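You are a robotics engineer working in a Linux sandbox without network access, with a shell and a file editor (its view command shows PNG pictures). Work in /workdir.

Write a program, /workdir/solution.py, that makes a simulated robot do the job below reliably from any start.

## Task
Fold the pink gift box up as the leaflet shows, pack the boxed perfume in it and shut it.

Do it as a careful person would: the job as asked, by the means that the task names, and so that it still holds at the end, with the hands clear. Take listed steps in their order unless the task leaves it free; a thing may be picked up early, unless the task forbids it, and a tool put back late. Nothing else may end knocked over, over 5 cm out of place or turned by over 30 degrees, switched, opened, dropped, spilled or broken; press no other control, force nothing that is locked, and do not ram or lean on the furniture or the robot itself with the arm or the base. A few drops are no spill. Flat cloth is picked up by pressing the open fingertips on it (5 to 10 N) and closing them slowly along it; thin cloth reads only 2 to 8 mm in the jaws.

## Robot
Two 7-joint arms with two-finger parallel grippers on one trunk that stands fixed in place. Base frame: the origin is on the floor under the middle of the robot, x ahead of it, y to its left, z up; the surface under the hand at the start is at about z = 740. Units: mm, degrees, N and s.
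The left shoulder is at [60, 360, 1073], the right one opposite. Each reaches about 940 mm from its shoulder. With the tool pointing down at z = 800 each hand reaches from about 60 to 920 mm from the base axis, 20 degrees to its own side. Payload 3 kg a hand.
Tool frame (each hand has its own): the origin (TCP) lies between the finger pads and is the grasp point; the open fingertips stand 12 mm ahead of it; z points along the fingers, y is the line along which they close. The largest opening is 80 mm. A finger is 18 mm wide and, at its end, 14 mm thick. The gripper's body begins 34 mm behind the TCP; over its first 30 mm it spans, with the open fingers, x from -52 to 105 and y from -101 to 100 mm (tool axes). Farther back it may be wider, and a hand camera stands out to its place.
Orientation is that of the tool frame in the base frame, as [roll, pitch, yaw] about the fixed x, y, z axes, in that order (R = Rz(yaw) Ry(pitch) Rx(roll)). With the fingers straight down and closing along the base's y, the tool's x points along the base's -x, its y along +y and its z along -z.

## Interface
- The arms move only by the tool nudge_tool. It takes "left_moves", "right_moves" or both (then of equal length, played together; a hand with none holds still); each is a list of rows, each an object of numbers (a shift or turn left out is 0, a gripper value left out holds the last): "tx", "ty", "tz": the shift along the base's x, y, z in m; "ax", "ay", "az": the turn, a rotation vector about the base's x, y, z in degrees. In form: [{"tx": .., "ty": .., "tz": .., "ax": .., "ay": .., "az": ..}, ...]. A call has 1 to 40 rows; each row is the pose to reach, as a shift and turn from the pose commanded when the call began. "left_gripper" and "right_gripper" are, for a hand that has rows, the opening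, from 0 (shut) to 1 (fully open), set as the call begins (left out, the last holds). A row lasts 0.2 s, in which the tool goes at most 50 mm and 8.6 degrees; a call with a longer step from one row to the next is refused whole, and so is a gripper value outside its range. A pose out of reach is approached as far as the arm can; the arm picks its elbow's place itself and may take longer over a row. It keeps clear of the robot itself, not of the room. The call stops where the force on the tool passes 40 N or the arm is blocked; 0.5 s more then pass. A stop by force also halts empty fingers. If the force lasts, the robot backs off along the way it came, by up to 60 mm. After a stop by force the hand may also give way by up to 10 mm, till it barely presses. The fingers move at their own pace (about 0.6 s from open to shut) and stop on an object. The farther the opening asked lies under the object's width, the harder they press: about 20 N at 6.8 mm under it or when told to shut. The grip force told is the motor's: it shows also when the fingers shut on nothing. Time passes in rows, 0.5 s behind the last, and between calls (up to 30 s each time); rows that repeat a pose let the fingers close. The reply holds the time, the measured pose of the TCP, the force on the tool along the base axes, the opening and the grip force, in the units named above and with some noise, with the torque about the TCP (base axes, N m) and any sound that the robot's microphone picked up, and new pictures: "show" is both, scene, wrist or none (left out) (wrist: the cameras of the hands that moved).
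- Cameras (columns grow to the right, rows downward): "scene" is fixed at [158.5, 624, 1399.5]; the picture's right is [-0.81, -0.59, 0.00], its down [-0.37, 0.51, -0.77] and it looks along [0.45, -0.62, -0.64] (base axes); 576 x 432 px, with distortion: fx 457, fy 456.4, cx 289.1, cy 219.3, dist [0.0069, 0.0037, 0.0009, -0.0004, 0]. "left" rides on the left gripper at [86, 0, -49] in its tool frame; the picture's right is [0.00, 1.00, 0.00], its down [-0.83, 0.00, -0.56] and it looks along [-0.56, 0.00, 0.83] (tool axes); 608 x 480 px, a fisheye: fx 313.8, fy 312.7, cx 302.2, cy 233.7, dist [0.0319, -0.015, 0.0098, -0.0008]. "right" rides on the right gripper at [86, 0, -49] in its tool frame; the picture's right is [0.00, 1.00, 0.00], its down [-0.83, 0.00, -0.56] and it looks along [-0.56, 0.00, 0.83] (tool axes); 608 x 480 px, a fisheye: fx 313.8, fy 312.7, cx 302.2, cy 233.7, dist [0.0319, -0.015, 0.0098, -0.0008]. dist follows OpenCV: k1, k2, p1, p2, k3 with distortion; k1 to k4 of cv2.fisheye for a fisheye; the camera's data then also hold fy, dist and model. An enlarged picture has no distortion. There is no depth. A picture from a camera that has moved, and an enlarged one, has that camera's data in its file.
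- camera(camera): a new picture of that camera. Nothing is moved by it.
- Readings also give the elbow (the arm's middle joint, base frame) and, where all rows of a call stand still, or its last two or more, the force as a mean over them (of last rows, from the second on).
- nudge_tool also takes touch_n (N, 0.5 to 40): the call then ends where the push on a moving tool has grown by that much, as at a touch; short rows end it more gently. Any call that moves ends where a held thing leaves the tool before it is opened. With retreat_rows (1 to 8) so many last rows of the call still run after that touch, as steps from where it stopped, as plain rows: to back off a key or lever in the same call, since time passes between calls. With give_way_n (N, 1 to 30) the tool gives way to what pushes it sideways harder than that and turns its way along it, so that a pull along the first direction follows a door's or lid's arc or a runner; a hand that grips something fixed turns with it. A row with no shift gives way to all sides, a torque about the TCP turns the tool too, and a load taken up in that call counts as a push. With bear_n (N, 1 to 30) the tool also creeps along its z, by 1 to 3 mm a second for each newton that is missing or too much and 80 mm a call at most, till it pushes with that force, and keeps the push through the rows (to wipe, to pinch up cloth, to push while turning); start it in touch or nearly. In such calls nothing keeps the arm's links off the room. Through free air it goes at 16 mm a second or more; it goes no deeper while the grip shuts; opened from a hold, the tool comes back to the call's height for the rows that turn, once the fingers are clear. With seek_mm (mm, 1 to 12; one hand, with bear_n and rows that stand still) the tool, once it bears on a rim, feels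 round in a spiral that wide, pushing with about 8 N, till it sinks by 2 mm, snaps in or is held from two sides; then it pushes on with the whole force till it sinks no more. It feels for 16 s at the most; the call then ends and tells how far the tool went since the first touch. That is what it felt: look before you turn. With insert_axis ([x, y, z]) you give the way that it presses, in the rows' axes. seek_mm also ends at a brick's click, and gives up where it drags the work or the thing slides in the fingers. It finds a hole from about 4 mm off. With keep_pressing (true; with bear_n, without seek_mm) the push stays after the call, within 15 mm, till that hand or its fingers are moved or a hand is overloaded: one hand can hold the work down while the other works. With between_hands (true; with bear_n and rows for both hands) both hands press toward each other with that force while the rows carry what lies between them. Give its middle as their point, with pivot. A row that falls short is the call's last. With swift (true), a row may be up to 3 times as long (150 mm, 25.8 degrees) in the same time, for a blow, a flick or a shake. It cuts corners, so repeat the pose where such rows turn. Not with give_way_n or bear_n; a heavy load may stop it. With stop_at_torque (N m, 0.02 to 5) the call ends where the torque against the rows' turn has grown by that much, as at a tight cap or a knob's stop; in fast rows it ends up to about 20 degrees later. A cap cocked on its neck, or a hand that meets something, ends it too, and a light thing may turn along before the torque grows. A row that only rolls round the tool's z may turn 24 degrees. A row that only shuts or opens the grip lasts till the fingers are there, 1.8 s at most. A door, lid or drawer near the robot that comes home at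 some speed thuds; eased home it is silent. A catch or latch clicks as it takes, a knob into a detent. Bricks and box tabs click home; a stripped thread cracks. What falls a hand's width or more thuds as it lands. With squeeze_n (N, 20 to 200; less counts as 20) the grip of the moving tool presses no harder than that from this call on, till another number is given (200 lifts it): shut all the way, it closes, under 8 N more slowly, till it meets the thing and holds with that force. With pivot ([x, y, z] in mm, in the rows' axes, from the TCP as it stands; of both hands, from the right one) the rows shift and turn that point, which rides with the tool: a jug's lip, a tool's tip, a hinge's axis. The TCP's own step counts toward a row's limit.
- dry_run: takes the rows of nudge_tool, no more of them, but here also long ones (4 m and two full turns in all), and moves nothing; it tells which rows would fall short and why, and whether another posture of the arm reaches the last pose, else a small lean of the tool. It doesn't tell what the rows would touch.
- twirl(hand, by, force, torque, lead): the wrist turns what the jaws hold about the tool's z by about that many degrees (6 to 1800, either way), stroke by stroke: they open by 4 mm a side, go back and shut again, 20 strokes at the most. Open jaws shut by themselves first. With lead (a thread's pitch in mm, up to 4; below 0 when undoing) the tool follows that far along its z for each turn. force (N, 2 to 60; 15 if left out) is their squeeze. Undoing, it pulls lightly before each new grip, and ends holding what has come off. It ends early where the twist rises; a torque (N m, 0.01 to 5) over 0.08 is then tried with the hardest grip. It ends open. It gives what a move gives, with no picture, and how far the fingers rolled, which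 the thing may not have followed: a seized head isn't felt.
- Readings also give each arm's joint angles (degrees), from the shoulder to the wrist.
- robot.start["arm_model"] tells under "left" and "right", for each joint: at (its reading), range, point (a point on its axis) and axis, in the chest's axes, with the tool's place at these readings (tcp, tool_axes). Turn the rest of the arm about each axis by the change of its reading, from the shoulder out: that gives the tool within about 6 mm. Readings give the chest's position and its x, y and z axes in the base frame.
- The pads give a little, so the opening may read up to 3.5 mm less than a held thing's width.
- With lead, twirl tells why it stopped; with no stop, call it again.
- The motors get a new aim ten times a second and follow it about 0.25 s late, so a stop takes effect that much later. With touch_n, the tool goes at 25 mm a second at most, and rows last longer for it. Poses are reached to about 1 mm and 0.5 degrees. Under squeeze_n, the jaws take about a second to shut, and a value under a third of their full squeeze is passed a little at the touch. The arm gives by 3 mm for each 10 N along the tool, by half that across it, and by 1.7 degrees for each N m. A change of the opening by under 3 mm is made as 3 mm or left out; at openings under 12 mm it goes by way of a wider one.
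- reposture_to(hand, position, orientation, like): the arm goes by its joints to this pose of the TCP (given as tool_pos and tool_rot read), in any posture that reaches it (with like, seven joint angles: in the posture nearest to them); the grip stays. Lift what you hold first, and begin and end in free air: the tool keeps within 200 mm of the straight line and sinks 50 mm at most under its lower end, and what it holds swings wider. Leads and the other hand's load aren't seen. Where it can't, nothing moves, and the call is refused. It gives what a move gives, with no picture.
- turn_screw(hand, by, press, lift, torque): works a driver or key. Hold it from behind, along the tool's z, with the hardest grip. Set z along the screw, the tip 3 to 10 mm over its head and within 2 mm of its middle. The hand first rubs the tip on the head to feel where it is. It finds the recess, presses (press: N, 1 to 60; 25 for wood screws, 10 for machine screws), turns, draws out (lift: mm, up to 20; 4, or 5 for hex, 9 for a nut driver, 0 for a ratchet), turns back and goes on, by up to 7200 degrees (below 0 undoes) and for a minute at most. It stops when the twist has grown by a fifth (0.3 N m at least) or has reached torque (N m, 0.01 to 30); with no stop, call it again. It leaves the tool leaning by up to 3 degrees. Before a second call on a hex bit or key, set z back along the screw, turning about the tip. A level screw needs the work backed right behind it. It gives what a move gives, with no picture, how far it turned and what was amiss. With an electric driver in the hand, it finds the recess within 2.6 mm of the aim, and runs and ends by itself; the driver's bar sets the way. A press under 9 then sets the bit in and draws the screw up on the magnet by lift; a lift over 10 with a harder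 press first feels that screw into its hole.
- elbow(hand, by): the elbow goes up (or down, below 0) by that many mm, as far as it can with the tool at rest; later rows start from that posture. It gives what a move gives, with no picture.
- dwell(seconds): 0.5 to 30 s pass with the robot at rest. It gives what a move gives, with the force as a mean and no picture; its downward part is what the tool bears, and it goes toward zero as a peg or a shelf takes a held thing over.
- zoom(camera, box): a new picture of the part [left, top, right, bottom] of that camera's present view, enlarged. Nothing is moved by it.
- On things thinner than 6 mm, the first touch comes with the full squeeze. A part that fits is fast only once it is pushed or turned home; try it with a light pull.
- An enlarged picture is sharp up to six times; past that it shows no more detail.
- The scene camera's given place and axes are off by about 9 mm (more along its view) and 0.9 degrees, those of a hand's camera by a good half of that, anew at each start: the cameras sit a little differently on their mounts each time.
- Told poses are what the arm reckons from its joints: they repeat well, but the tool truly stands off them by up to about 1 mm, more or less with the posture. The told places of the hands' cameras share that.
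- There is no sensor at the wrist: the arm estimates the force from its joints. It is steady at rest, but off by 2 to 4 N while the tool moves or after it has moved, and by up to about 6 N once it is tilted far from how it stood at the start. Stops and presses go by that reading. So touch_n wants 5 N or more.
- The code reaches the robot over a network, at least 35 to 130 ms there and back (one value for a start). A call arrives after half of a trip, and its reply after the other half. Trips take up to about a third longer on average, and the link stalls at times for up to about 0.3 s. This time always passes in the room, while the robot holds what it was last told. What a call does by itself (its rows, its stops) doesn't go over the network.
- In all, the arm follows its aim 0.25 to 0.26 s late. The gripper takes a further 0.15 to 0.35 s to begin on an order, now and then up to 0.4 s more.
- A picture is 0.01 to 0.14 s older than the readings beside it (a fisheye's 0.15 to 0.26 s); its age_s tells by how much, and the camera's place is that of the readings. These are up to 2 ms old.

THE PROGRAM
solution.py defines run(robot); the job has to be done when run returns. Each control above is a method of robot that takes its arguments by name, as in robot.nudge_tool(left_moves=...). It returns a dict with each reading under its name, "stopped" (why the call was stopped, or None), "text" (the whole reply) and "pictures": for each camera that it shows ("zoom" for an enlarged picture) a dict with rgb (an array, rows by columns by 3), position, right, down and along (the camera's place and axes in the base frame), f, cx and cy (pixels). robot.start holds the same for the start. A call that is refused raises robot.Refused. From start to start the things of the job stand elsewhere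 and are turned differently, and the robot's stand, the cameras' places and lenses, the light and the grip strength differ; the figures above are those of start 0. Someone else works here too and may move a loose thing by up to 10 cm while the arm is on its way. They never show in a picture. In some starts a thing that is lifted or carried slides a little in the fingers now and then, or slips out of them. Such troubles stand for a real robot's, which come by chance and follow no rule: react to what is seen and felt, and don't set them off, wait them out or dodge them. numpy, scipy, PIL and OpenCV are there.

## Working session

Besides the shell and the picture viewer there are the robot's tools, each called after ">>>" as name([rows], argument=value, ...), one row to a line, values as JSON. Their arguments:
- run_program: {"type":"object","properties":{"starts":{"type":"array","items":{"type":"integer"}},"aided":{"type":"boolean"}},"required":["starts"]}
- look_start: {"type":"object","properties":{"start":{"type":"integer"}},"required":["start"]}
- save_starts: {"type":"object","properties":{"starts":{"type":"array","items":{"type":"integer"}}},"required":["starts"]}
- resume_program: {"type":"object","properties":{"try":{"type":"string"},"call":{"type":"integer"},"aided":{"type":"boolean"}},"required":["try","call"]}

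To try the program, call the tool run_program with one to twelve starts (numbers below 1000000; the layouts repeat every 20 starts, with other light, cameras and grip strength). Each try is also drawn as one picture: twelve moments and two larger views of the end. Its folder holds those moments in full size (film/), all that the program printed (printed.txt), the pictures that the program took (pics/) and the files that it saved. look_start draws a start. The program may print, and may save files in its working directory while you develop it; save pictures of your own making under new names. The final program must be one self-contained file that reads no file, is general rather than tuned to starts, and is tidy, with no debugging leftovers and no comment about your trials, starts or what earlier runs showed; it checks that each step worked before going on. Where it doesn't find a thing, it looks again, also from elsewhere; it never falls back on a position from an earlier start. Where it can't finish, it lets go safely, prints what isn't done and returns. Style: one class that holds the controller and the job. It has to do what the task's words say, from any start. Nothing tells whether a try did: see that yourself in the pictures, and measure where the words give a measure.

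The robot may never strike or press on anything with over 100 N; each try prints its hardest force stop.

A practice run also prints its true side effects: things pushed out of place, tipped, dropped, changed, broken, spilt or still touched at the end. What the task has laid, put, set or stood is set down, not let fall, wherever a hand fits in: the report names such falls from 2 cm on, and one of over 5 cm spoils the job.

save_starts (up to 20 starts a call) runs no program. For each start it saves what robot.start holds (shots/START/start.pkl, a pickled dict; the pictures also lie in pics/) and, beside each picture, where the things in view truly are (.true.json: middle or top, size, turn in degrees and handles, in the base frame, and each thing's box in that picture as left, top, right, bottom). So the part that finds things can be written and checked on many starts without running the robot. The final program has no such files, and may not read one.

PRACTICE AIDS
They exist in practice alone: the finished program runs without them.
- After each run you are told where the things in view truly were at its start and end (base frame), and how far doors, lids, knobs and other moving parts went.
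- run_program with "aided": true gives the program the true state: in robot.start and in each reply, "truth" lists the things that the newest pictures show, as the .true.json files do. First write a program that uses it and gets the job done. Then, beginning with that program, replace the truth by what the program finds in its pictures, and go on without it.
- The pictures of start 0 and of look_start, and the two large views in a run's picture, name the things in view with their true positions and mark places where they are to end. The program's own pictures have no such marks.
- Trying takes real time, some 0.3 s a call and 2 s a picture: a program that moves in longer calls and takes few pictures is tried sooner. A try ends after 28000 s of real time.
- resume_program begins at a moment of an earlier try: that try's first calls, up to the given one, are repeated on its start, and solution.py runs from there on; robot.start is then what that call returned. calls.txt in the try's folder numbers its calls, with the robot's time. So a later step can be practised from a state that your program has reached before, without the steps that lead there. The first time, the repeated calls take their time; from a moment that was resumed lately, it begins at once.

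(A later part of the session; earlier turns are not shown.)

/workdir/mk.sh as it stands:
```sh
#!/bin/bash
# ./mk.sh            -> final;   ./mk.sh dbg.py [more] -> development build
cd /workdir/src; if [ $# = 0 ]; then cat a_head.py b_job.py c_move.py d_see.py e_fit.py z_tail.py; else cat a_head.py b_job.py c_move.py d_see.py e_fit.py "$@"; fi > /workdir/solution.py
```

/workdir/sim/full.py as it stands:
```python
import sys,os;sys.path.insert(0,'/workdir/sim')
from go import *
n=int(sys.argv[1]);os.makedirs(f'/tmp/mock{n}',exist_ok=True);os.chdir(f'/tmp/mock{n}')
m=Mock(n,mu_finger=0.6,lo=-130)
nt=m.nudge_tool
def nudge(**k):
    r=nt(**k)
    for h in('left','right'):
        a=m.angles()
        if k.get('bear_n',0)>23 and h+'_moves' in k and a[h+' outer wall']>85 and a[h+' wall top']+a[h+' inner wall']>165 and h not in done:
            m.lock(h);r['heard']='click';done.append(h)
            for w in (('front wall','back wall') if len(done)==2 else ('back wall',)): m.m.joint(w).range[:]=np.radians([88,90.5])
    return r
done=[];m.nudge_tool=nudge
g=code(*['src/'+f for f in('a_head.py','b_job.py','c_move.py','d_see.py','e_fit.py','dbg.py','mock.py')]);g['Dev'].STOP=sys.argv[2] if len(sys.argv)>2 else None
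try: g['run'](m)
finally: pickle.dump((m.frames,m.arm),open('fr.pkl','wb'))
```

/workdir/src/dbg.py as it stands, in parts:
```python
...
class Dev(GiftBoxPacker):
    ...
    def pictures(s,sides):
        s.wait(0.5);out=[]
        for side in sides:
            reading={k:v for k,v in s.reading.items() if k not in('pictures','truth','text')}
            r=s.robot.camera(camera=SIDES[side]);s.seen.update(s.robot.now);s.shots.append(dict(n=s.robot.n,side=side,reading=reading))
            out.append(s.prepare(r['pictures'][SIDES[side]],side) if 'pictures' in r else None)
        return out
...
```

```bash
cd /workdir; export OMP_NUM_THREADS=1 OPENBLAS_NUM_THREADS=1
sed -i "s/if 'pictures' in r else None/if r.get('pictures') else None/" src/dbg.py
(time timeout 550 python sim/full.py 0) 2>&1 | tail -20; grep -A60 '## pack_perfume' /tmp/mock0/log.txt | cut -c1-150 | head -70
```

```text
    !! 230 press:414 {'touch left wall top / left body': ''}
    !! 233 lock_side_wall:426 {'near left pad/left outer wall': 6}
    !! 244 fold_wing:445 {'touch right lid wing / right body': '', 'touch right cable / right lid wing': '', 'touch lid / right body': ''}
    !! 245 fold_wing:445 {'touch right cable / right lid wing': ''}
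    !! 256 release:630 {'touch right wall top / right body': ''}
    !! 311 set_down:680 {'touch lid / right body': ''}
    !! 313 set_down:682 {'near right body/lid': 0, 'near right pad/perfume': 5}
    !! 321 raise_lid:525 {'arms close': (21, 9, 7)}
    !! 338 tuck_lid:550 {'near right pad/lid': 0, 'near right pad/tuck flap': 6, 'near right tip/lid': 0, 'near right tip/tuck flap': 2}
FAILED shut_lid 0 call 345
    !! 367 tuck_lid:550 {'near right pad/lid': 0, 'near right pad/tuck flap': 6, 'near right tip/lid': 1, 'near right tip/tuck flap': 2}
FAILED shut_lid 1 call 374
    !! 396 tuck_lid:550 {'near right pad/lid': 1, 'near right tip/lid': 0, 'near right tip/tuck flap': 3}
FAILED shut_lid 2 call 403
    !! 425 tuck_lid:550 {'near right pad/lid': 4, 'near right tip/lid': 3}
The perfume is packed and the box is shut.

real	4m24.710s
user	4m24.280s
sys	0m0.092s
## pack_perfume 0
   perfume#30 q= perfume=500,-300,-90,0,0,16 true=500,-300,756,-89.99879449504412,None
[293] grasp_perfume:649 t=463 L F=-0,-3,20 R p=357,3,142 o=76.0 F=0,0,0 | B=87 LID=-51 TUCK=72 lt=84 li=86 lw=92 rw=94 | d=-0,0,-0
   perfume#31 q= perfume=500,-300,-90,0,0,16 true=500,-300,756,-89.99879449504412,None
[296] grasp_perfume:649 t=464 L F=-0,-3,20 R p=357,3,72 o=76.0 F=0,0,0 | B=87 LID=-51 TUCK=72 lt=84 li=86 lw=92 rw=94 | d=-0,0,-0
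   perfume#32 q= perfume=500,-300,-90,0,0,16 true=500,-300,756,-89.99879449504412,None
[299] grasp_perfume:657 t=467 L F=-0,-3,20 R p=357,3,27 o=76.0 F=0,0,0 | B=87 LID=-51 TUCK=72 lt=84 li=86 lw=92 rw=94 | d=-0,0,-0
[300] grasp_perfume:658 t=469 L F=-0,-2,20 R p=357,3,27 o=45.0 F=0,-0,0 | B=87 LID=-51 TUCK=72 lt=84 li=86 lw=92 rw=94 | d=-0,0,-0
   perfume#33 q= perfume=500,-300,-90,0,0,16 true=500,-300,756,-89.99881006639984,None underside=-0,-0,27
[303] carry:670 t=473 L F=-0,-2,20 R p=152,-40,99 o=45.0 F=-0,0,-1 | B=87 LID=-51 TUCK=72 lt=84 li=86 lw=92 rw=94 | d=-0,0,-0
   perfume#34 q= perfume=468,-93,-93,0,0,88 true=468,-93,828,-93.04967551252412,None underside=-0,-0,27
[306] carry:672 t=474 L F=-0,-2,20 R p=152,-40,99 o=45.0 F=-0,-0,-1 | B=87 LID=-51 TUCK=72 lt=84 li=86 lw=92 rw=94 | d=-0,0,-0
[307] carry:670 t=477 L F=-0,-2,20 R p=0,2,99 o=45.0 F=-0,0,-1 | B=87 LID=-51 TUCK=72 lt=84 li=86 lw=92 rw=94 | d=-0,0,-0
   perfume#35 q= perfume=518,57,-93,0,0,88 true=518,57,828,-93.04966978854594,None underside=-0,-0,27
[310] carry:672 t=478 L F=-0,-2,20 R p=0,2,99 o=45.0 F=0,-0,-1 | B=87 LID=-51 TUCK=72 lt=84 li=86 lw=92 rw=94 | d=-0,0,-0
[311] set_down:680 t=482 L F=1,-3,20 R p=0,2,30 o=45.0 F=0,2,7 | B=87 LID=-81 TUCK=71 lt=84 li=86 lw=92 rw=94 | d=0,-0,0
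[312] set_down:681 t=483 L F=1,-3,20 R p=0,2,29 o=56.5 F=0,-1,4 | B=87 LID=-82 TUCK=70 lt=84 li=86 lw=92 rw=94 | d=0,0,0
[313] set_down:682 t=484 L F=1,-2,20 R p=0,-20,143 o=57.0 F=0,0,0 | B=87 LID=-52 TUCK=70 lt=84 li=86 lw=92 rw=94 | d=0,0,0
[314] stand_by:858 t=486 L F=1,-2,20 R p=90,-20,232 o=80.0 F=0,0,0 | B=87 LID=-51 TUCK=70 lt=84 li=86 lw=92 rw=94 | d=0,0,0
   perfume#36 q= perfume=518,57,-93,0,0,19 true=518,57,759,-93.01352074093894,None
   q l -56,61,56,132,49,39,31 sw=50 r -41,52,89,122,-57,71,13 sw=54 place 516,57,-93
## shut_lid 0
[317] stand_by:858 t=488 L F=1,-2,20 R p=200,-20,232 o=80.0 F=0,0,0 | B=87 LID=-51 TUCK=70 lt=84 li=86 lw=92 rw=94 | d=0,0,0
   look#37 q= place=516.0,57.0,-93.0  err=0.0,0.0,0.0
[320] raise_lid:524 t=491 L F=1,-2,20 R p=0,161,121 o=40.0 F=0,0,0 | B=87 LID=-51 TUCK=70 lt=84 li=86 lw=92 rw=94 | d=-0,0,-0
[321] raise_lid:525 t=495 L F=2,2,20 R p=-0,3,134 o=40.0 F=-0,1,2 | B=88 LID=48 TUCK=69 lt=84 li=86 lw=92 rw=94 | d=-0,0,-1
[322] raise_lid:526 t=497 L p=-98,-7,72 o=58.1 F=2,2,20 R p=-0,3,134 o=40.0 F=-0,1,1 | B=88 LID=48 TUCK=69 lt=84 li=86 lw=92 rw=94 | d=-0,0,-1
[323] raise_lid:527 t=498 L F=1,1,20 R p=0,75,234 o=40.0 F=0,0,0 | B=88 LID=14 TUCK=69 lt=84 li=86 lw=92 rw=94 | d=-0,0,-0
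[324] stand_by:858 t=501 L F=1,1,20 R p=200,-20,232 o=80.0 F=0,0,0 | B=88 LID=13 TUCK=69 lt=84 li=86 lw=92 rw=94 | d=-0,0,-0
   look#38 q= place=516.3,57.1,-93.4 LID=13/13 err=0.0,0.0,0.0
[327] tuck_lid:539 t=504 L F=1,1,20 R p=0,14,160 o=80.0 F=0,0,0 | B=88 LID=13 TUCK=69 lt=84 li=86 lw=92 rw=94 | d=-0,0,-0
[328] tuck_lid:540 t=506 L F=2,3,20 R p=0,-57,127 o=80.4 F=0,2,0 | B=88 LID=55 TUCK=69 lt=84 li=86 lw=92 rw=94 | d=0,-0,-0
[329] tuck_lid:541 t=507 L F=3,2,20 R p=0,-41,128 o=45.9 F=0,-0,2 | B=88 LID=55 TUCK=68 lt=84 li=86 lw=92 rw=94 | d=0,-0,-0
[330] tuck_lid:542 t=509 L F=3,2,20 R p=-0,-29,111 o=46.4 F=-0,-2,3 | B=88 LID=56 TUCK=93 lt=84 li=86 lw=92 rw=94 | d=0,-0,-0
[331] tuck_lid:543 t=511 L F=2,3,20 R p=-0,-34,83 o=40.4 F=-0,-4,2 | B=88 LID=73 TUCK=108 lt=84 li=86 lw=94 rw=94 | d=-0,0,-0
[332] tuck_lid:544 t=514 L F=3,3,20 R p=0,-9,89 o=40.2 F=0,-1,3 | B=88 LID=78 TUCK=97 lt=84 li=86 lw=95 rw=94 | d=0,-1,-1
[333] tuck_lid:546 t=515 L F=3,3,20 R p=-0,-14,76 o=40.2 F=-0,-1,2 | lt=84 li=86 lw=98 rw=94 | d=0,-1,-1
[334] tuck_lid:547 t=517 L F=2,2,20 R p=-0,-14,71 o=39.8 F=-0,-1,12 bear=12 | B=88 LID=94 TUCK=85 lt=84 li=86 lw=99 rw=94 | d=-0,-1,-1
[335] release:633 t=519 L p=-168,-9,126 o=58.0 F=0,0,0 | B=88 LID=94 TUCK=85 lt=84 li=86 lw=99 rw=94 | d=-0,-1,-1
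[336] stand_by:858 t=520 L p=-252,-0,202 o=80.0 F=0,0,0 | B=88 LID=94 TUCK=85 lt=84 li=86 lw=99 rw=94 | d=-0,-1,-1
[337] tuck_lid:549 t=522 R p=-0,-14,71 o=39.8 F=-0,-1,15 bear=15 | B=88 LID=94 TUCK=85 lt=84 li=86 lw=99 rw=94 | d=-0,-1,-1
[338] tuck_lid:550 t=524 R p=0,-14,187 o=40.0 F=0,0,0 | B=88 LID=77 TUCK=98 lt=84 li=86 lw=95 rw=94 | d=-0,-1,-1
[339] stand_by:858 t=526 R p=200,-20,232 o=80.0 F=0,0,0 | B=88 LID=57 TUCK=83 lt=84 li=86 lw=92 rw=94 | d=-0,-1,-1
[340] shut_lid:511 t=527 L p=-242,0,87 o=80.0 F=0,0,0 | B=88 LID=50 TUCK=72 lt=84 li=86 lw=92 rw=94 | d=-0,-1,-1
[341] shut_lid:512 t=529 L p=-242,0,87 o=80.0 F=0,0,0 R p=200,-20,232 o=80.0 F=0,0,0 | B=88 LID=48 TUCK=72 lt=84 li=86 lw=92 rw=94 | d=-0,-1,-1
   look#39 q= place=515.6,57.2,-94.0 LID=48/48 err=0.0,0.0,0.0
[345] stand_by:858 t=531 L p=-252,-0,202 o=80.0 F=0,0,0 | B=88 LID=48 TUCK=72 lt=84 li=86 lw=92 rw=94 | d=-0,0,0
   q l -77,40,63,130,42,67,45 sw=35 r -64,48,97,135,-54,66,4 sw=50 place 516,57,-94
## FAILED
## shut_lid 1
   look#40 q= place=515.7,57.2,-94.0  err=0.0,0.0,0.0
[349] hold_rim:616 t=533 L p=-97,-8,81 o=58.0 F=0,0,0 | B=88 LID=47 TUCK=72 lt=84 li=86 lw=92 rw=94 | d=0,0,0
[350] hold_rim:618 t=534 L p=-97,-8,72 o=58.0 F=-0,0,8 | LID=48 TUCK=72 lt=84 li=86 lw=92 rw=94 | d=0,0,-0
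[351] hold_rim:619 t=536 L p=-97,-8,72 o=58.1 F=-0,1,20 bear=20 | LID=48 TUCK=72 lt=84 li=86 lw=92 rw=94 | d=0,0,-0
   look#41 q= place=515.8,57.2,-94.1  err=0.0,0.0,0.0
   look#42 q= place=515.8,57.2,-94.1  err=0.0,0.0,0.0
[356] tuck_lid:539 t=540 L F=0,1,20 R p=-0,-37,144 o=80.0 F=0,0,0 | LID=48 TUCK=72 lt=84 li=86 lw=92 rw=94 | d=0,0,-0
[357] tuck_lid:540 t=542 L F=1,3,20 R p=-0,-58,127 o=80.1 F=-0,0,0 | LID=54 TUCK=71 lt=84 li=86 lw=92 rw=94 | d=-0,0,-0
[358] tuck_lid:541 t=543 L F=1,3,20 R p=0,-41,127 o=46.0 F=0,0,0 | LID=54 TUCK=71 lt=84 li=86 lw=92 rw=94 | d=-0,0,-0
[359] tuck_lid:542 t=544 L F=0,2,20 R p=0,-30,111 o=46.5 F=0,-3,1 | LID=54 TUCK=95 lt=84 li=86 lw=92 rw=94 | d=-0,0,-0
[360] tuck_lid:543 t=547 L F=-0,3,20 R p=0,-34,83 o=40.6 F=0,-5,1 | LID=72 TUCK=109 lt=84 li=86 lw=94 rw=94 | d=-0,0,-0
```

```bash
cd /workdir; ./mk.sh dbg.py; python -c "import solution"
```

```text
(no output)
```

>>> run_program(starts=[20,22,23,28,30,26], aided=true)

```text
start 20: the program ran to its end; ended at 637 s after 365 calls; force stops 0; side effects: none; picture: runs/044_start20/film.png
truly, at the start (base frame, mm): pink gift box middle [532.0, 153.0, 741.0], turned -80.0 degrees; boxed perfume middle [581.0, -165.0, 756.0], turned 160.0 degrees; pink gift box inside top [536.0, 154.0, 743.0], turned -80.0 degrees; pink gift box left back ear middle [593.0, 275.0, 741.0], turned to 0.0 degrees (shut 90.0, open 0.0); pink gift box left inner wall middle [499.0, 332.0, 741.0], turned to 0.0 degrees (shut 90.0, open 0.0); pink gift box left wall top middle [505.0, 301.0, 741.0], turned to 0.0 degrees (shut 90.0, open 0.0); pink gift box left outer wall middle [511.0, 269.0, 741.0], turned to -0.0 degrees (shut 90.0, open 0.0); pink gift box left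 lid wing middle [677.0, 280.0, 741.0], turned to 0.0 degrees (shut 90.0, open 0.0); pink gift box right inner wall middle [565.0, -25.0, 741.0], turned to 0.0 degrees (shut 90.0, open 0.0); pink gift box back wall middle [614.0, 168.0, 741.0], turned to -0.0 degrees (shut 90.0, open 0.0); pink gift box left front ear middle [432.0, 245.0, 741.0], turned to -0.0 degrees (shut 90.0, open 0.0); pink gift box right wall top middle [559.0, 6.0, 741.0], turned to 0.0 degrees (shut 90.0, open 0.0); pink gift box lid middle [694.0, 183.0, 741.0], turned to -0.0 degrees (shut 90.0, open 0.0); pink gift box right back ear middle [632.0, 61.0, 741.0], turned to 0.0 degrees (shut 90.0, open 0.0); pink gift box right outer wall middle [553.0, 38.0, 741.0], turned to -0.0 degrees (shut 90.0, open 0.0); pink gift box tuck flap middle [770.0, 197.0, 741.0], turned to -0.0 degrees (shut 90.0, open 0.0)
truly, at the end (base frame, mm): pink gift box middle [501.0, 60.0, 741.0], turned -92.0 degrees; pink gift box right wall top middle [498.0, -25.0, 800.0], turned to 88.0 degrees (shut 90.0, open 0.0); pink gift box left wall top middle [504.0, 145.0, 800.0], turned to 89.7 degrees (shut 90.0, open 0.0); pink gift box right outer wall middle [498.0, -29.0, 771.0], turned to 89.5 degrees (shut 90.0, open 0.0); pink gift box right lid wing middle [499.0, -16.0, 776.0], turned to 94.0 degrees (shut 90.0, open 0.0); pink gift box right inner wall middle [498.0, -21.0, 771.0], turned to 91.3 degrees (shut 90.0, open 0.0); pink gift box left outer wall middle [504.0, 148.0, 771.0], turned to 89.5 degrees (shut 90.0, open 0.0); pink gift box left inner wall middle [504.0, 141.0, 771.0], turned to 89.6 degrees (shut 90.0, open 0.0); pink gift box left lid wing middle [504.0, 135.0, 776.0], turned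 to 94.8 degrees (shut 90.0, open 0.0); pink gift box lid middle [501.0, 60.0, 797.0], turned to 91.5 degrees (shut 90.0, open 0.0); pink gift box front wall middle [447.0, 62.0, 770.0], turned to 89.4 degrees (shut 90.0, open 0.0); pink gift box tuck flap middle [450.0, 62.0, 769.0], turned to 88.1 degrees (shut 90.0, open 0.0); pink gift box back wall middle [554.0, 58.0, 771.0], turned to 91.0 degrees (shut 90.0, open 0.0); gift box leaflet middle [905.0, 214.0, 873.0], turned -71.0 degrees
truly, parts that move: pink gift box left back ear turns from 90 (shut) to 0 (open) degrees: 0 at the start, -18.3 to 142.9 on the way, 89.5 at the end; pink gift box left inner wall turns from 90 (shut) to 0 (open) degrees: 0 at the start, 0 to 99.3 on the way, 89.6 at the end; pink gift box left wall top turns from 90 (shut) to 0 (open) degrees: 0 at the start, -0.2 to 99.1 on the way, 89.7 at the end; pink gift box left outer wall turns from 90 (shut) to 0 (open) degrees: -0 at the start, -0 to 90.4 on the way, 89.5 at the end; pink gift box left lid wing turns from 90 (shut) to 0 (open) degrees: 0 at the start, 0 to 163.4 on the way, 94.8 at the end; pink gift box right inner wall turns from 90 (shut) to 0 (open) degrees: 0 at the start, 0 to 118.4 on the way, 91.3 at the end; pink gift box back wall turns from 90 (shut) to 0 (open) degrees: -0 at the start, -0.6 to 144.5 on the way, 91 at the end; pink gift box left front ear turns from 90 (shut) to 0 (open) degrees: -0 at the start, -16.6 to 147.3 on the way, 89.5 at the end
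The perfume is packed and the box is shut.

start 22: the program ran to its end; ended at 663 s after 395 calls; force stops 0; side effects: none; picture: runs/044_start22/film.png
truly, at the start (base frame, mm): pink gift box middle [396.0, 90.0, 741.0], turned -118.0 degrees; boxed perfume middle [387.0, -275.0, 756.0], turned 97.0 degrees; pink gift box inside top [399.0, 88.0, 743.0], turned -118.0 degrees; pink gift box left back ear middle [518.0, 148.0, 741.0], turned to 0.0 degrees (shut 90.0, open 0.0); pink gift box left outer wall middle [450.0, 194.0, 741.0], turned to -0.0 degrees (shut 90.0, open 0.0); pink gift box left wall top middle [465.0, 222.0, 741.0], turned to 0.0 degrees (shut 90.0, open 0.0); pink gift box left inner wall middle [480.0, 251.0, 741.0], turned to 0.0 degrees (shut 90.0, open 0.0); pink gift box left lid wing middle [587.0, 100.0, 741.0], turned to 0.0 degrees (shut 90.0, open 0.0); pink gift box back wall middle [469.0, 51.0, 741.0], turned to -0.0 degrees (shut 90.0, open 0.0); pink gift box left front ear middle [374.0, 224.0, 741.0], turned to -0.0 degrees (shut 90.0, open 0.0); pink gift box right lid wing middle [496.0, -74.0, 741.0], turned to 0.0 degrees (shut 90.0, open 0.0); pink gift box lid middle [541.0, 13.0, 741.0], turned to -0.0 degrees (shut 90.0, open 0.0); pink gift box front wall middle [322.0, 128.0, 741.0], turned to 0.0 degrees (shut 90.0, open 0.0); pink gift box right back ear middle [418.0, -45.0, 741.0], turned to 0.0 degrees (shut 90.0, open 0.0); pink gift box tuck flap middle [610.0, -23.0, 741.0], turned to -0.0 degrees (shut 90.0, open 0.0); pink gift box right outer wall middle [341.0, -15.0, 741.0], turned to -0.0 degrees (shut 90.0, open 0.0)
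truly, at the end (base frame, mm): pink gift box right wall top middle [486.0, -16.0, 800.0], turned to 87.9 degrees (shut 90.0, open 0.0); pink gift box left wall top middle [492.0, 154.0, 800.0], turned to 90.1 degrees (shut 90.0, open 0.0); pink gift box right outer wall middle [486.0, -19.0, 771.0], turned to 89.5 degrees (shut 90.0, open 0.0); pink gift box right lid wing middle [487.0, -6.0, 776.0], turned to 94.8 degrees (shut 90.0, open 0.0); pink gift box right inner wall middle [486.0, -12.0, 771.0], turned to 91.4 degrees (shut 90.0, open 0.0); pink gift box left outer wall middle [492.0, 158.0, 771.0], turned to 89.5 degrees (shut 90.0, open 0.0); pink gift box left inner wall middle [492.0, 150.0, 771.0], turned to 89.2 degrees (shut 90.0, open 0.0); pink gift box left lid wing middle [493.0, 144.0, 776.0], turned to 94.2 degrees (shut 90.0, open 0.0); pink gift box lid middle [490.0, 69.0, 797.0], turned to 91.5 degrees (shut 90.0, open 0.0); pink gift box front wall middle [435.0, 71.0, 770.0], turned to 89.4 degrees (shut 90.0, open 0.0); pink gift box tuck flap middle [438.0, 71.0, 769.0], turned to 88.1 degrees (shut 90.0, open 0.0); pink gift box back wall middle [543.0, 67.0, 771.0], turned to 91.0 degrees (shut 90.0, open 0.0); gift box leaflet middle [822.0, 90.0, 873.0], turned -85.0 degrees
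truly, parts that move: pink gift box left back ear turns from 90 (shut) to 0 (open) degrees: 0 at the start, -18.9 to 142.9 on the way, 89.5 at the end; pink gift box left outer wall turns from 90 (shut) to 0 (open) degrees: -0 at the start, -0 to 90.4 on the way, 89.5 at the end; pink gift box left wall top turns from 90 (shut) to 0 (open) degrees: 0 at the start, -0.2 to 98.7 on the way, 90.1 at the end; pink gift box left inner wall turns from 90 (shut) to 0 (open) degrees: 0 at the start, 0 to 102.5 on the way, 89.2 at the end; pink gift box left lid wing turns from 90 (shut) to 0 (open) degrees: 0 at the start, -0.6 to 164.1 on the way, 94.2 at the end; pink gift box back wall turns from 90 (shut) to 0 (open) degrees: -0 at the start, -0.6 to 144.7 on the way, 91 at the end; pink gift box left front ear turns from 90 (shut) to 0 (open) degrees: -0 at the start, -15.8 to 146.7 on the way, 89.5 at the end; pink gift box right lid wing turns from 90 (shut) to 0 (open) degrees: 0 at the start, 0 to 168.8 on the way, 94.8 at the end
Broken off: the perfume is not in sight
FAILED pack_perfume 0 call 326
The perfume is packed and the box is shut.

start 23: the program ran to its end; ended at 706 s after 422 calls; force stops 3, the hardest at 45 N; side effects: none; picture: runs/044_start23/film.png
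truly, at the start (base frame, mm): pink gift box middle [447.0, 87.0, 741.0], turned -55.0 degrees; boxed perfume middle [438.0, -158.0, 756.0], turned 4.0 degrees; pink gift box inside top [450.0, 89.0, 743.0], turned -55.0 degrees; pink gift box left lid wing middle [525.0, 262.0, 741.0], turned to 0.0 degrees (shut 90.0, open 0.0); pink gift box left back ear middle [451.0, 223.0, 741.0], turned to 0.0 degrees (shut 90.0, open 0.0); pink gift box right inner wall middle [552.0, -61.0, 741.0], turned to 0.0 degrees (shut 90.0, open 0.0); pink gift box lid middle [581.0, 182.0, 741.0], turned to -0.0 degrees (shut 90.0, open 0.0); pink gift box back wall middle [515.0, 135.0, 741.0], turned to -0.0 degrees (shut 90.0, open 0.0); purple pyjama top middle [896.0, -282.0, 784.0], its own corners (two of the hem, then the upper outer ends) [[990.0, -272.0, 743.0], [886.0, -302.0, 742.0], [974.0, -152.0, 752.0], [966.0, -341.0, 741.0]], the middle of its top edge [786.0, -253.0, 744.0], 12% lying open; pink gift box left outer wall middle [379.0, 183.0, 741.0], turned to -0.0 degrees (shut 90.0, open 0.0); pink gift box left wall top middle [360.0, 209.0, 741.0], turned to 0.0 degrees (shut 90.0, open 0.0); pink gift box left inner wall middle [342.0, 235.0, 741.0], turned to 0.0 degrees (shut 90.0, open 0.0); pink gift box tuck flap middle [645.0, 227.0, 741.0], turned to -0.0 degrees (shut 90.0, open 0.0); pink gift box right wall top middle [533.0, -36.0, 741.0], turned to 0.0 degrees (shut 90.0, open 0.0); blue plug middle [723.0, -470.0, 745.0], turned -89.0 degrees; pink gift box right outer wall middle [515.0, -9.0, 741.0], turned to -0.0 degrees (shut 90.0, open 0.0)
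truly, at the end (base frame, mm): pink gift box middle [501.0, 68.0, 741.0], turned -90.0 degrees; boxed perfume middle [501.0, -302.0, 756.0], turned 90.0 degrees; pink gift box inside top [505.0, 68.0, 743.0], turned -90.0 degrees; pink gift box right lid wing middle [587.0, -7.0, 847.0], turned to 96.3 degrees (shut 90.0, open 0.0); pink gift box right wall top middle [501.0, -18.0, 800.0], turned to 87.7 degrees (shut 90.0, open 0.0); pink gift box left lid wing middle [587.0, 143.0, 847.0], turned to 93.2 degrees (shut 90.0, open 0.0); pink gift box left wall top middle [501.0, 153.0, 800.0], turned to 89.3 degrees (shut 90.0, open 0.0); pink gift box right outer wall middle [501.0, -21.0, 771.0], turned to 89.5 degrees (shut 90.0, open 0.0); pink gift box right inner wall middle [501.0, -14.0, 771.0], turned to 91.6 degrees (shut 90.0, open 0.0); pink gift box right back ear middle [531.0, -18.0, 769.0], turned to 89.5 degrees (shut 90.0, open 0.0); pink gift box left outer wall middle [501.0, 156.0, 771.0], turned to 89.5 degrees (shut 90.0, open 0.0); pink gift box left inner wall middle [501.0, 149.0, 771.0], turned to 90.0 degrees (shut 90.0, open 0.0); pink gift box left front ear middle [470.0, 153.0, 769.0], turned to 89.5 degrees (shut 90.0, open 0.0); pink gift box tuck flap middle [634.0, 68.0, 883.0], turned to 73.7 degrees (shut 90.0, open 0.0); pink gift box lid middle [599.0, 68.0, 829.0], turned to -55.0 degrees (shut 90.0, open 0.0); pink gift box front wall middle [447.0, 68.0, 770.0], turned to 90.1 degrees (shut 90.0, open 0.0)
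truly, parts that move: pink gift box left lid wing turns from 90 (shut) to 0 (open) degrees: 0 at the start, -0.2 to 169.5 on the way, 93.2 at the end; pink gift box left back ear turns from 90 (shut) to 0 (open) degrees: 0 at the start, -18.8 to 140.6 on the way, 89.5 at the end; pink gift box right inner wall turns from 90 (shut) to 0 (open) degrees: 0 at the start, 0 to 114 on the way, 91.6 at the end; pink gift box lid turns from 90 (shut) to 0 (open) degrees: -0 at the start, -92.3 to 10.8 on the way, -55 at the end; pink gift box back wall turns from 90 (shut) to 0 (open) degrees: -0 at the start, -0.6 to 144.7 on the way, 89.4 at the end; pink gift box left outer wall turns from 90 (shut) to 0 (open) degrees: -0 at the start, -0.1 to 90.4 on the way, 89.5 at the end; pink gift box left wall top turns from 90 (shut) to 0 (open) degrees: 0 at the start, -0.2 to 98.2 on the way, 89.3 at the end; pink gift box left inner wall turns from 90 (shut) to 0 (open) degrees: 0 at the start, 0 to 100.5 on the way, 90 at the end
Broken off: stopped in row 2 (left hand): the force on the tool passed its limit at 40 N (the readings are from after the stop); the commanded pose is now the measured one
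FAILED fold_side_wall(-1,) 0 call 246
Broken off: the perfume is not in sight
FAILED pack_perfume 0 call 353
Broken off: the perfume is not in sight
FAILED pack_perfume 1 call 375
Broken off: the perfume is not in sight
FAILED pack_perfume 2 call 397
Broken off: the perfume is not in sight
FAILED pack_perfume 3 call 419
Not done: pack the perfume; shut the lid

start 28: the program ran to its end; ended at 688 s after 412 calls; force stops 1, the hardest at 40 N; side effects: none; picture: runs/044_start28/film.png
truly, at the start (base frame, mm): pink gift box middle [446.0, 101.0, 741.0], turned -72.0 degrees; boxed perfume middle [531.0, -172.0, 756.0], turned 156.0 degrees; pink gift box inside top [449.0, 103.0, 743.0], turned -72.0 degrees; pink gift box left lid wing middle [572.0, 246.0, 741.0], turned to 0.0 degrees (shut 90.0, open 0.0); pink gift box left back ear middle [489.0, 230.0, 741.0], turned to 0.0 degrees (shut 90.0, open 0.0); pink gift box right inner wall middle [502.0, -71.0, 741.0], turned to 0.0 degrees (shut 90.0, open 0.0); pink gift box left inner wall middle [389.0, 274.0, 741.0], turned to 0.0 degrees (shut 90.0, open 0.0); pink gift box left wall top middle [399.0, 244.0, 741.0], turned to 0.0 degrees (shut 90.0, open 0.0); pink gift box right wall top middle [493.0, -41.0, 741.0], turned to 0.0 degrees (shut 90.0, open 0.0); pink gift box lid middle [602.0, 153.0, 741.0], turned to -0.0 degrees (shut 90.0, open 0.0); pink gift box left outer wall middle [409.0, 213.0, 741.0], turned to -0.0 degrees (shut 90.0, open 0.0); pink gift box tuck flap middle [676.0, 177.0, 741.0], turned to -0.0 degrees (shut 90.0, open 0.0); pink gift box back wall middle [525.0, 127.0, 741.0], turned to -0.0 degrees (shut 90.0, open 0.0); pink gift box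 right outer wall middle [482.0, -10.0, 741.0], turned to -0.0 degrees (shut 90.0, open 0.0); pink gift box right back ear middle [557.0, 24.0, 741.0], turned to 0.0 degrees (shut 90.0, open 0.0); gift box leaflet middle [836.0, 229.0, 873.0], turned -87.0 degrees
truly, at the end (base frame, mm): pink gift box middle [497.0, 74.0, 741.0], turned -91.0 degrees; pink gift box right wall top middle [495.0, -11.0, 800.0], turned to 87.6 degrees (shut 90.0, open 0.0); pink gift box left wall top middle [499.0, 159.0, 799.0], turned to 94.1 degrees (shut 90.0, open 0.0); pink gift box right outer wall middle [495.0, -15.0, 771.0], turned to 89.5 degrees (shut 90.0, open 0.0); pink gift box right lid wing middle [496.0, -3.0, 776.0], turned to 91.7 degrees (shut 90.0, open 0.0); pink gift box right inner wall middle [495.0, -8.0, 771.0], turned to 91.7 degrees (shut 90.0, open 0.0); pink gift box left outer wall middle [499.0, 162.0, 771.0], turned to 89.5 degrees (shut 90.0, open 0.0); pink gift box left inner wall middle [499.0, 155.0, 771.0], turned to 85.1 degrees (shut 90.0, open 0.0); pink gift box left lid wing middle [499.0, 149.0, 776.0], turned to 95.7 degrees (shut 90.0, open 0.0); pink gift box lid middle [497.0, 74.0, 797.0], turned to 91.5 degrees (shut 90.0, open 0.0); pink gift box front wall middle [442.0, 75.0, 770.0], turned to 89.4 degrees (shut 90.0, open 0.0); pink gift box back wall middle [550.0, 73.0, 771.0], turned to 91.0 degrees (shut 90.0, open 0.0); gift box leaflet middle [836.0, 229.0, 873.0], turned -87.0 degrees; blue lead middle [669.0, -446.0, 742.0]
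truly, parts that move: pink gift box left lid wing turns from 90 (shut) to 0 (open) degrees: 0 at the start, -0.2 to 164.7 on the way, 95.7 at the end; pink gift box left back ear turns from 90 (shut) to 0 (open) degrees: 0 at the start, -18.4 to 143.7 on the way, 89.5 at the end; pink gift box right inner wall turns from 90 (shut) to 0 (open) degrees: 0 at the start, 0 to 117.6 on the way, 91.7 at the end; pink gift box left inner wall turns from 90 (shut) to 0 (open) degrees: 0 at the start, 0 to 108.3 on the way, 85.1 at the end; pink gift box left wall top turns from 90 (shut) to 0 (open) degrees: 0 at the start, -0.2 to 99 on the way, 94.1 at the end; pink gift box right wall top turns from 90 (shut) to 0 (open) degrees: 0 at the start, -0.2 to 89 on the way, 87.6 at the end; pink gift box lid turns from 90 (shut) to 0 (open) degrees: -0 at the start, -91.9 to 91.5 on the way, 91.5 at the end; pink gift box left outer wall turns from 90 (shut) to 0 (open) degrees: -0 at the start, -0 to 90.4 on the way, 89.5 at the end
Broken off: stopped in row 2 (left hand): the force on the tool passed its limit at 40 N (the readings are from after the stop); the commanded pose is now the measured one
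FAILED fold_side_wall(-1,) 0 call 244
The perfume is packed and the box is shut.

start 30: the program ran to its end; ended at 682 s after 410 calls; force stops 0; side effects: none; picture: runs/044_start30/film.png
truly, at the start (base frame, mm): pink gift box middle [517.0, 152.0, 741.0], turned -44.0 degrees; boxed perfume middle [482.0, -271.0, 756.0], turned -145.0 degrees; pink gift box inside top [519.0, 155.0, 743.0], turned -44.0 degrees; pink gift box lid middle [630.0, 271.0, 741.0], turned to -0.0 degrees (shut 90.0, open 0.0); pink gift box tuck flap middle [683.0, 327.0, 741.0], turned to -0.0 degrees (shut 90.0, open 0.0); pink gift box back wall middle [574.0, 212.0, 741.0], turned to -0.0 degrees (shut 90.0, open 0.0); pink gift box left lid wing middle [559.0, 339.0, 741.0], turned to 0.0 degrees (shut 90.0, open 0.0); pink gift box right lid wing middle [702.0, 204.0, 741.0], turned to 0.0 degrees (shut 90.0, open 0.0); pink gift box left back ear middle [494.0, 286.0, 741.0], turned to 0.0 degrees (shut 90.0, open 0.0); pink gift box right back ear middle [652.0, 136.0, 741.0], turned to 0.0 degrees (shut 90.0, open 0.0); pink gift box left outer wall middle [432.0, 233.0, 741.0], turned to -0.0 degrees (shut 90.0, open 0.0); pink gift box right outer wall middle [602.0, 71.0, 741.0], turned to -0.0 degrees (shut 90.0, open 0.0); pink gift box left wall top middle [408.0, 255.0, 741.0], turned to 0.0 degrees (shut 90.0, open 0.0); pink gift box right wall top middle [625.0, 48.0, 741.0], turned to 0.0 degrees (shut 90.0, open 0.0); gift box leaflet middle [898.0, 160.0, 873.0], turned -94.0 degrees; pink gift box left inner wall middle [385.0, 277.0, 741.0], turned to 0.0 degrees (shut 90.0, open 0.0)
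truly, at the end (base frame, mm): pink gift box middle [500.0, 66.0, 741.0], turned -91.0 degrees; boxed perfume middle [501.0, -302.0, 756.0], turned -90.0 degrees; pink gift box inside top [504.0, 66.0, 743.0], turned -91.0 degrees; pink gift box right lid wing middle [583.0, -12.0, 848.0], turned to 91.3 degrees (shut 90.0, open 0.0); pink gift box right wall top middle [499.0, -19.0, 800.0], turned to 87.5 degrees (shut 90.0, open 0.0); pink gift box left lid wing middle [586.0, 140.0, 847.0], turned to 94.7 degrees (shut 90.0, open 0.0); pink gift box left wall top middle [502.0, 151.0, 799.0], turned to 93.6 degrees (shut 90.0, open 0.0); pink gift box right outer wall middle [498.0, -23.0, 771.0], turned to 89.5 degrees (shut 90.0, open 0.0); pink gift box right inner wall middle [499.0, -15.0, 771.0], turned to 91.8 degrees (shut 90.0, open 0.0); pink gift box left outer wall middle [502.0, 154.0, 771.0], turned to 89.5 degrees (shut 90.0, open 0.0); pink gift box left inner wall middle [502.0, 147.0, 771.0], turned to 85.7 degrees (shut 90.0, open 0.0); pink gift box tuck flap middle [630.0, 63.0, 884.0], turned to 73.8 degrees (shut 90.0, open 0.0); pink gift box lid middle [596.0, 64.0, 830.0], turned to -55.0 degrees (shut 90.0, open 0.0); pink gift box front wall middle [446.0, 67.0, 770.0], turned to 89.9 degrees (shut 90.0, open 0.0); pink gift box back wall middle [554.0, 65.0, 771.0], turned to 90.4 degrees (shut 90.0, open 0.0); gift box leaflet middle [898.0, 160.0, 873.0], turned -94.0 degrees
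truly, parts that move: pink gift box lid turns from 90 (shut) to 0 (open) degrees: -0 at the start, -92.7 to 11.5 on the way, -55 at the end; pink gift box tuck flap turns from 90 (shut) to 0 (open) degrees: -0 at the start, -6.3 to 127 on the way, 73.8 at the end; pink gift box back wall turns from 90 (shut) to 0 (open) degrees: -0 at the start, -0.5 to 144.9 on the way, 90.4 at the end; pink gift box left lid wing turns from 90 (shut) to 0 (open) degrees: 0 at the start, -0.2 to 163.3 on the way, 94.7 at the end; pink gift box right lid wing turns from 90 (shut) to 0 (open) degrees: 0 at the start, -0.1 to 156.7 on the way, 91.3 at the end; pink gift box left back ear turns from 90 (shut) to 0 (open) degrees: 0 at the start, -19.3 to 144 on the way, 89.5 at the end; pink gift box right back ear turns from 90 (shut) to 0 (open) degrees: 0 at the start, -19.3 to 142.9 on the way, 89.5 at the end; pink gift box left outer wall turns from 90 (shut) to 0 (open) degrees: -0 at the start, -0 to 90.4 on the way, 89.5 at the end
Broken off: the perfume is not in sight
FAILED pack_perfume 0 call 341
Broken off: the perfume is not in sight
FAILED pack_perfume 1 call 363
Broken off: the perfume is not in sight
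FAILED pack_perfume 2 call 385
Broken off: the perfume is not in sight
FAILED pack_perfume 3 call 407
Not done: pack the perfume; shut the lid

start 26: the program ran to its end; ended at 215 s after 120 calls; force stops 0; side effects: none; picture: runs/044_start26/film.png
truly, at the start (base frame, mm): pink gift box middle [367.0, 229.0, 741.0], turned -74.0 degrees; boxed perfume middle [421.0, -158.0, 756.0], turned -41.0 degrees; pink gift box inside top [371.0, 230.0, 743.0], turned -74.0 degrees; pink gift box left back ear middle [416.0, 356.0, 741.0], turned to 0.0 degrees (shut 90.0, open 0.0); pink gift box left inner wall middle [318.0, 403.0, 741.0], turned to 0.0 degrees (shut 90.0, open 0.0); pink gift box left wall top middle [326.0, 373.0, 741.0], turned to 0.0 degrees (shut 90.0, open 0.0); pink gift box left outer wall middle [335.0, 342.0, 741.0], turned to -0.0 degrees (shut 90.0, open 0.0); pink gift box left lid wing middle [499.0, 368.0, 741.0], turned to 0.0 degrees (shut 90.0, open 0.0); pink gift box left front ear middle [259.0, 311.0, 741.0], turned to -0.0 degrees (shut 90.0, open 0.0); pink gift box back wall middle [447.0, 252.0, 741.0], turned to -0.0 degrees (shut 90.0, open 0.0); pink gift box lid middle [526.0, 274.0, 741.0], turned to -0.0 degrees (shut 90.0, open 0.0); pink gift box front wall middle [288.0, 206.0, 741.0], turned to 0.0 degrees (shut 90.0, open 0.0); pink gift box right inner wall middle [417.0, 54.0, 741.0], turned to 0.0 degrees (shut 90.0, open 0.0); pink gift box tuck flap middle [600.0, 295.0, 741.0], turned to -0.0 degrees (shut 90.0, open 0.0); pink gift box right wall top middle [409.0, 85.0, 741.0], turned to 0.0 degrees (shut 90.0, open 0.0); pink gift box right outer wall middle [400.0, 116.0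, 741.0], turned to -0.0 degrees (shut 90.0, open 0.0)
truly, at the end (base frame, mm): pink gift box middle [420.0, 43.0, 742.0], turned -98.0 degrees; boxed perfume middle [456.0, -301.0, 756.0], turned -90.0 degrees; pink gift box inside top [424.0, 43.0, 743.0], turned -98.0 degrees; pink gift box right inner wall middle [395.0, -137.0, 743.0], turned to 0.0 degrees (shut 90.0, open 0.0); pink gift box left inner wall middle [445.0, 223.0, 743.0], turned to -0.0 degrees (shut 90.0, open 0.0); pink gift box left wall top middle [440.0, 192.0, 742.0], turned to -0.0 degrees (shut 90.0, open 0.0); pink gift box right wall top middle [400.0, -105.0, 742.0], turned to -0.1 degrees (shut 90.0, open 0.0); pink gift box left outer wall middle [436.0, 160.0, 742.0], turned to 0.7 degrees (shut 90.0, open 0.0); pink gift box right outer wall middle [404.0, -73.0, 742.0], turned to 0.6 degrees (shut 90.0, open 0.0); pink gift box right front ear middle [325.0, -53.0, 747.0], turned to 0.1 degrees (shut 90.0, open 0.0); pink gift box left front ear middle [355.0, 162.0, 747.0], turned to 0.0 degrees (shut 90.0, open 0.0); pink gift box left back ear middle [516.0, 140.0, 742.0], turned to 0.0 degrees (shut 90.0, open 0.0); pink gift box right back ear middle [486.0, -75.0, 742.0], turned to 0.1 degrees (shut 90.0, open 0.0); pink gift box front wall middle [339.0, 55.0, 747.0], turned to 11.8 degrees (shut 90.0, open 0.0); pink gift box left lid wing middle [597.0, 118.0, 742.0], turned to -0.0 degrees (shut 90.0, open 0.0); pink gift box right lid wing middle [570.0, -76.0, 742.0], turned to -0.0 degrees (shut 90.0, open 0.0)
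truly, parts that move: pink gift box left back ear turns from 90 (shut) to 0 (open) degrees: 0 at the start, 0 to 0 on the way, 0 at the end; pink gift box left inner wall turns from 90 (shut) to 0 (open) degrees: 0 at the start, 0 to 0 on the way, -0 at the end; pink gift box left wall top turns from 90 (shut) to 0 (open) degrees: 0 at the start, 0 to 0 on the way, -0 at the end; pink gift box left outer wall turns from 90 (shut) to 0 (open) degrees: -0 at the start, -0 to 1.4 on the way, 0.7 at the end; pink gift box left lid wing turns from 90 (shut) to 0 (open) degrees: 0 at the start, -0.1 to 0 on the way, -0 at the end; pink gift box left front ear turns from 90 (shut) to 0 (open) degrees: -0 at the start, -0 to -0 on the way, 0 at the end; pink gift box back wall turns from 90 (shut) to 0 (open) degrees: -0 at the start, -1.7 to -0 on the way, -0.5 at the end; pink gift box lid turns from 90 (shut) to 0 (open) degrees: -0 at the start, -1.5 to 0.6 on the way, 0.3 at the end
FAILED lift_walls 0 call 57
FAILED lift_walls 1 call 77
FAILED lift_walls 2 call 94
FAILED lift_walls 3 call 111
Not done: lift the walls off the table; bring the box to the work place; fold the front wall up; fold the back wall up; fold the left back ear in; fold the left front ear in; fold the right back ear in; fold the right front ear in; lock the right wall; lock the left wall; fold the left lid wing; fold the right lid wing; fold the tuck flap; pack the perfume; shut the lid
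```

```bash
cd /workdir; sed -n '/## square_blank/,/## lift_walls 2/p' runs/044_start26/log.txt | grep -v slide: | cut -c1-170; for s in 23 28; do echo; grep -B7 -m1 'STOP stopped in row 2 (left hand):  at' runs/044_start$s/log.txt | cut -c1-200; done; echo;  grep -A9 '## pack_perfume 0' runs/044_start2[23]/log.txt runs/044_start30/log.txt -h | grep perfume# | cut -c1-150
```

```text
## square_blank 0
   look#6 q=0.58 place=366.4,228.5,-74.2  err=0.1,-1.0,-0.1
   look#7 q=0.60 place=416.8,58.8,-88.7  err=0.2,-0.4,-0.2
   q l -46,73,88,114,-75,82,-22 sw=74 r -56,40,92,142,-52,53,-16 sw=40 place 417,59,-89
## lift_walls 0
[46] tip_blank_up:200 t=67 L p=-170,199,141 o=30.0 F=1,1,2 R p=9,-86,82 o=80.0 F=-0,-0,-0 |  | d=-0,1,0
[47] press:557 t=69 R p=10,-86,15 o=80.0 F=3,-3,15 |  | d=-0,1,0
[48] press:558 t=71 R p=10,-86,15 o=80.0 F=5,-4,24 bear=24 |  | d=-0,1,0
[49] tip_blank_up:205 t=73 L p=-111,232,12 o=30.2 F=-1,1,3 R F=5,-4,24 |  | d=-0,1,0
[50] tip_blank_up:207 t=75 L p=-95,234,14 o=29.0 F=-6,3,1 R F=5,-4,23 |  | d=1,2,-1
[51] tip_blank_up:210 t=79 L p=-89,24,288 o=30.0 F=1,0,-1 R F=5,-3,24 |  | d=4,3,-2 tilt=2
[52] tip_blank_up:211 t=82 L p=-89,25,288 o=30.0 F=1,0,-1 R p=10,-85,15 o=80.0 F=5,-3,25 |  | d=3,3,-2 tilt=2
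[53] tip_blank_up:212 t=85 L p=-128,203,139 o=30.0 F=-1,1,-2 R F=3,-1,23 |  | d=3,3,-2 tilt=2
[54] tip_blank_up:213 t=87 L p=-207,200,181 o=79.6 F=1,-1,-1 R F=4,-1,24 |  | d=3,3,-2 tilt=2
   look#8 q=0.72 place=419.5,55.9,-90.8 F=1/2 err=-0.0,-0.4,0.3
[57] release:638 t=91 R p=10,-88,87 o=80.0 F=-0,-2,-1 | F=3 | d=0,-1,0 tilt=1
   q l -77,84,86,123,-60,59,38 sw=83 r -2,30,53,136,-46,33,87 sw=23 place 420,56,-91
## FAILED
## lift_walls 1
[58] stand_by:858 t=94 L p=-199,-21,231 o=79.6 F=0,-1,-2 | F=3 | d=0,-1,0 tilt=1
[59] stand_by:863 t=95 L p=-251,-20,303 o=79.6 F=-1,-0,0 | F=3 | d=0,-1,0 tilt=1
[60] swing:883 t=96 L p=-249,-21,302 o=79.6 F=-0,0,-0 q=-113,56,128,153,-43,75,-21 asked=-114,56,128,153,-42,74,-21 | F=3 | d=0,-1,0 tilt=1
[61] stand_by:865 t=98 L p=-201,-20,232 o=79.6 F=1,1,-3 | F=3 | d=0,-1,0 tilt=1
[62] stand_by:858 t=100 R p=200,-21,232 o=80.0 F=1,-1,0 | F=3 | d=0,-1,0 tilt=1
   look#9 q=0.63 place=417.1,55.8,-90.4  err=-0.1,-1.1,0.1
[66] tip_blank_up:200 t=104 L p=-170,201,142 o=30.3 F=1,0,0 R p=10,-86,82 o=80.0 F=-0,-0,-1 | F=3 | d=0,1,-0 tilt=1
[67] press:557 t=106 R p=9,-86,15 o=80.0 F=4,-3,15 |  | d=-0,1,-0 tilt=2
[68] press:558 t=108 R p=9,-86,15 o=80.0 F=7,-4,24 bear=24 |  | d=-0,1,-0 tilt=2
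[69] tip_blank_up:205 t=110 L p=-111,232,12 o=30.4 F=0,2,2 R F=7,-4,24 |  | d=-0,1,-0 tilt=2
[70] tip_blank_up:207 t=112 L p=-95,233,13 o=29.4 F=-4,5,-0 R F=5,-3,23 |  | d=1,2,-1 tilt=2
[71] tip_blank_up:210 t=116 L p=-88,24,287 o=30.3 F=1,-2,-1 R F=7,-2,25 |  | d=4,4,-3 tilt=2
[72] tip_blank_up:211 t=119 L p=-88,25,288 o=30.3 F=1,-2,-1 R p=9,-85,15 o=80.0 F=6,-2,25 |  | d=4,4,-3 tilt=2
[73] tip_blank_up:212 t=122 L p=-128,202,138 o=30.3 F=1,0,-1 R F=6,-2,23 |  | d=4,4,-3 tilt=2
[74] tip_blank_up:213 t=124 L p=-207,199,180 o=80.0 F=1,0,1 R F=4,0,22 |  | d=4,4,-3 tilt=2
   look#10 q=0.77 place=420.6,51.8,-93.2 F=2/2 err=0.3,-0.5,0.2
[77] release:638 t=128 R p=10,-89,87 o=80.0 F=1,-1,-1 | F=8 | d=-0,-2,0
   q l -68,50,73,125,-19,40,12 sw=47 r 2,28,50,137,-42,32,86 sw=21 place 421,52,-93
## FAILED
## lift_walls 2

[233] raise_side_wall:379 t=426 L p=-238,-27,120 o=0.0 F=1,4,-0 R F=0,0,1 | B=88 lfe=84 rt=88 | d=1,-0,-0
[234] raise_side_wall:380 t=428 L p=-238,-29,61 o=0.0 F=2,3,-1 R p=65,-54,51 o=3.0 F=-1,0,2 | B=88 lfe=84 rt=88 | d=5,1,-0 tilt=14
[235] raise_side_wall:381 t=429 L p=-213,-28,72 o=0.0 F=1,4,-0 R F=-1,0,3 | B=88 lfe=84 rt=88 | d=6,1,0 tilt=14
[236] raise_side_wall:382 t=430 L p=-199,-28,67 o=0.0 F=-0,2,-1 R p=54,-54,44 o=3.0 F=1,0,0 | B=88 lfe=84 lbe=81 lo=24 lt=11 rt=88 li=10 | d=3,-0,-0
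[237] raise_side_wall:384 t=432 R p=54,-54,44 o=3.0 F=3,-1,16 bear=15 | B=88 lfe=84 lbe=81 lo=25 lt=11 rt=88 li=10 | d=3,-0,-0
[238] raise_side_wall:385 t=435 L p=-85,-16,119 o=0.0 F=-0,-0,-2 R F=2,-0,15 | lt=10 rt=88 li=9 | d=3,-0,-0
[239] raise_side_wall:387 t=437 L p=-85,-16,119 o=0.0 F=0,0,-2 R p=54,-54,44 o=3.0 F=2,-1,15 | lt=10 rt=88 li=9 | d=3,-0,-0
[240] roll_side_wall:394 t=438 L p=-108,-4,116 o=10.0 F=1,3,-2 R F=0,-1,0 STOP stopped in row 2 (left hand):  at 40 N  | B=88 lo=86 lt=5 rt=88 li=4 | d=3,1,-0

[231] raise_side_wall:379 t=400 L p=-238,-28,120 o=0.0 F=1,-3,3 R F=-0,0,1 | B=88 lfe=84 rt=88 | d=-1,0,0
[232] raise_side_wall:380 t=402 L p=-239,-29,61 o=0.0 F=1,-2,4 R p=65,-55,51 o=2.9 F=-0,1,-1 | B=88 lfe=84 rt=88 | d=2,1,-0 tilt=13
[233] raise_side_wall:381 t=403 L p=-214,-28,72 o=0.0 F=2,-3,1 R F=1,1,1 | B=88 lfe=84 lo=3 rt=88 | d=3,2,-0 tilt=13
[234] raise_side_wall:382 t=404 L p=-199,-28,67 o=0.0 F=-1,-0,3 R p=54,-54,44 o=2.9 F=2,0,1 | B=88 lfe=84 lbe=83 lo=27 lt=10 rt=88 li=9 | d=0,0,-0
[235] raise_side_wall:384 t=406 R p=54,-54,44 o=2.9 F=4,-0,14 bear=15 | B=88 lfe=84 lbe=83 lo=27 lt=10 rt=88 li=9 | d=-0,0,-0
[236] raise_side_wall:385 t=408 L p=-85,-16,120 o=0.0 F=-3,-1,1 R F=6,-1,17 | lt=11 rt=88 li=9 | d=-0,0,-0
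[237] raise_side_wall:387 t=411 L p=-85,-16,120 o=0.0 F=-2,-0,1 R p=54,-54,44 o=2.9 F=4,-1,14 | lt=11 rt=88 li=10 | d=-0,0,-0
[238] roll_side_wall:394 t=412 L p=-109,-4,116 o=9.9 F=1,-2,2 R F=1,2,-0 STOP stopped in row 2 (left hand):  at 40 N  | B=88 lo=86 lt=4 rt=88 li=4 | d=-0,0,-1

   perfume#33 q=0.10,0.00,0.00,0.00 perfume=491,-301,90,0,0,16 true=493,-302,756,90.0,0
   perfume#37 q=0.00,0.00,0.00,0.00 perfume=500,-300,90,0,0,15 true=501,-302,756,90.0,0
   perfume#32 q=0.00,0.00,0.00,0.00 perfume=500,-300,90,0,0,15 true=501,-302,756,-90.0,0
```

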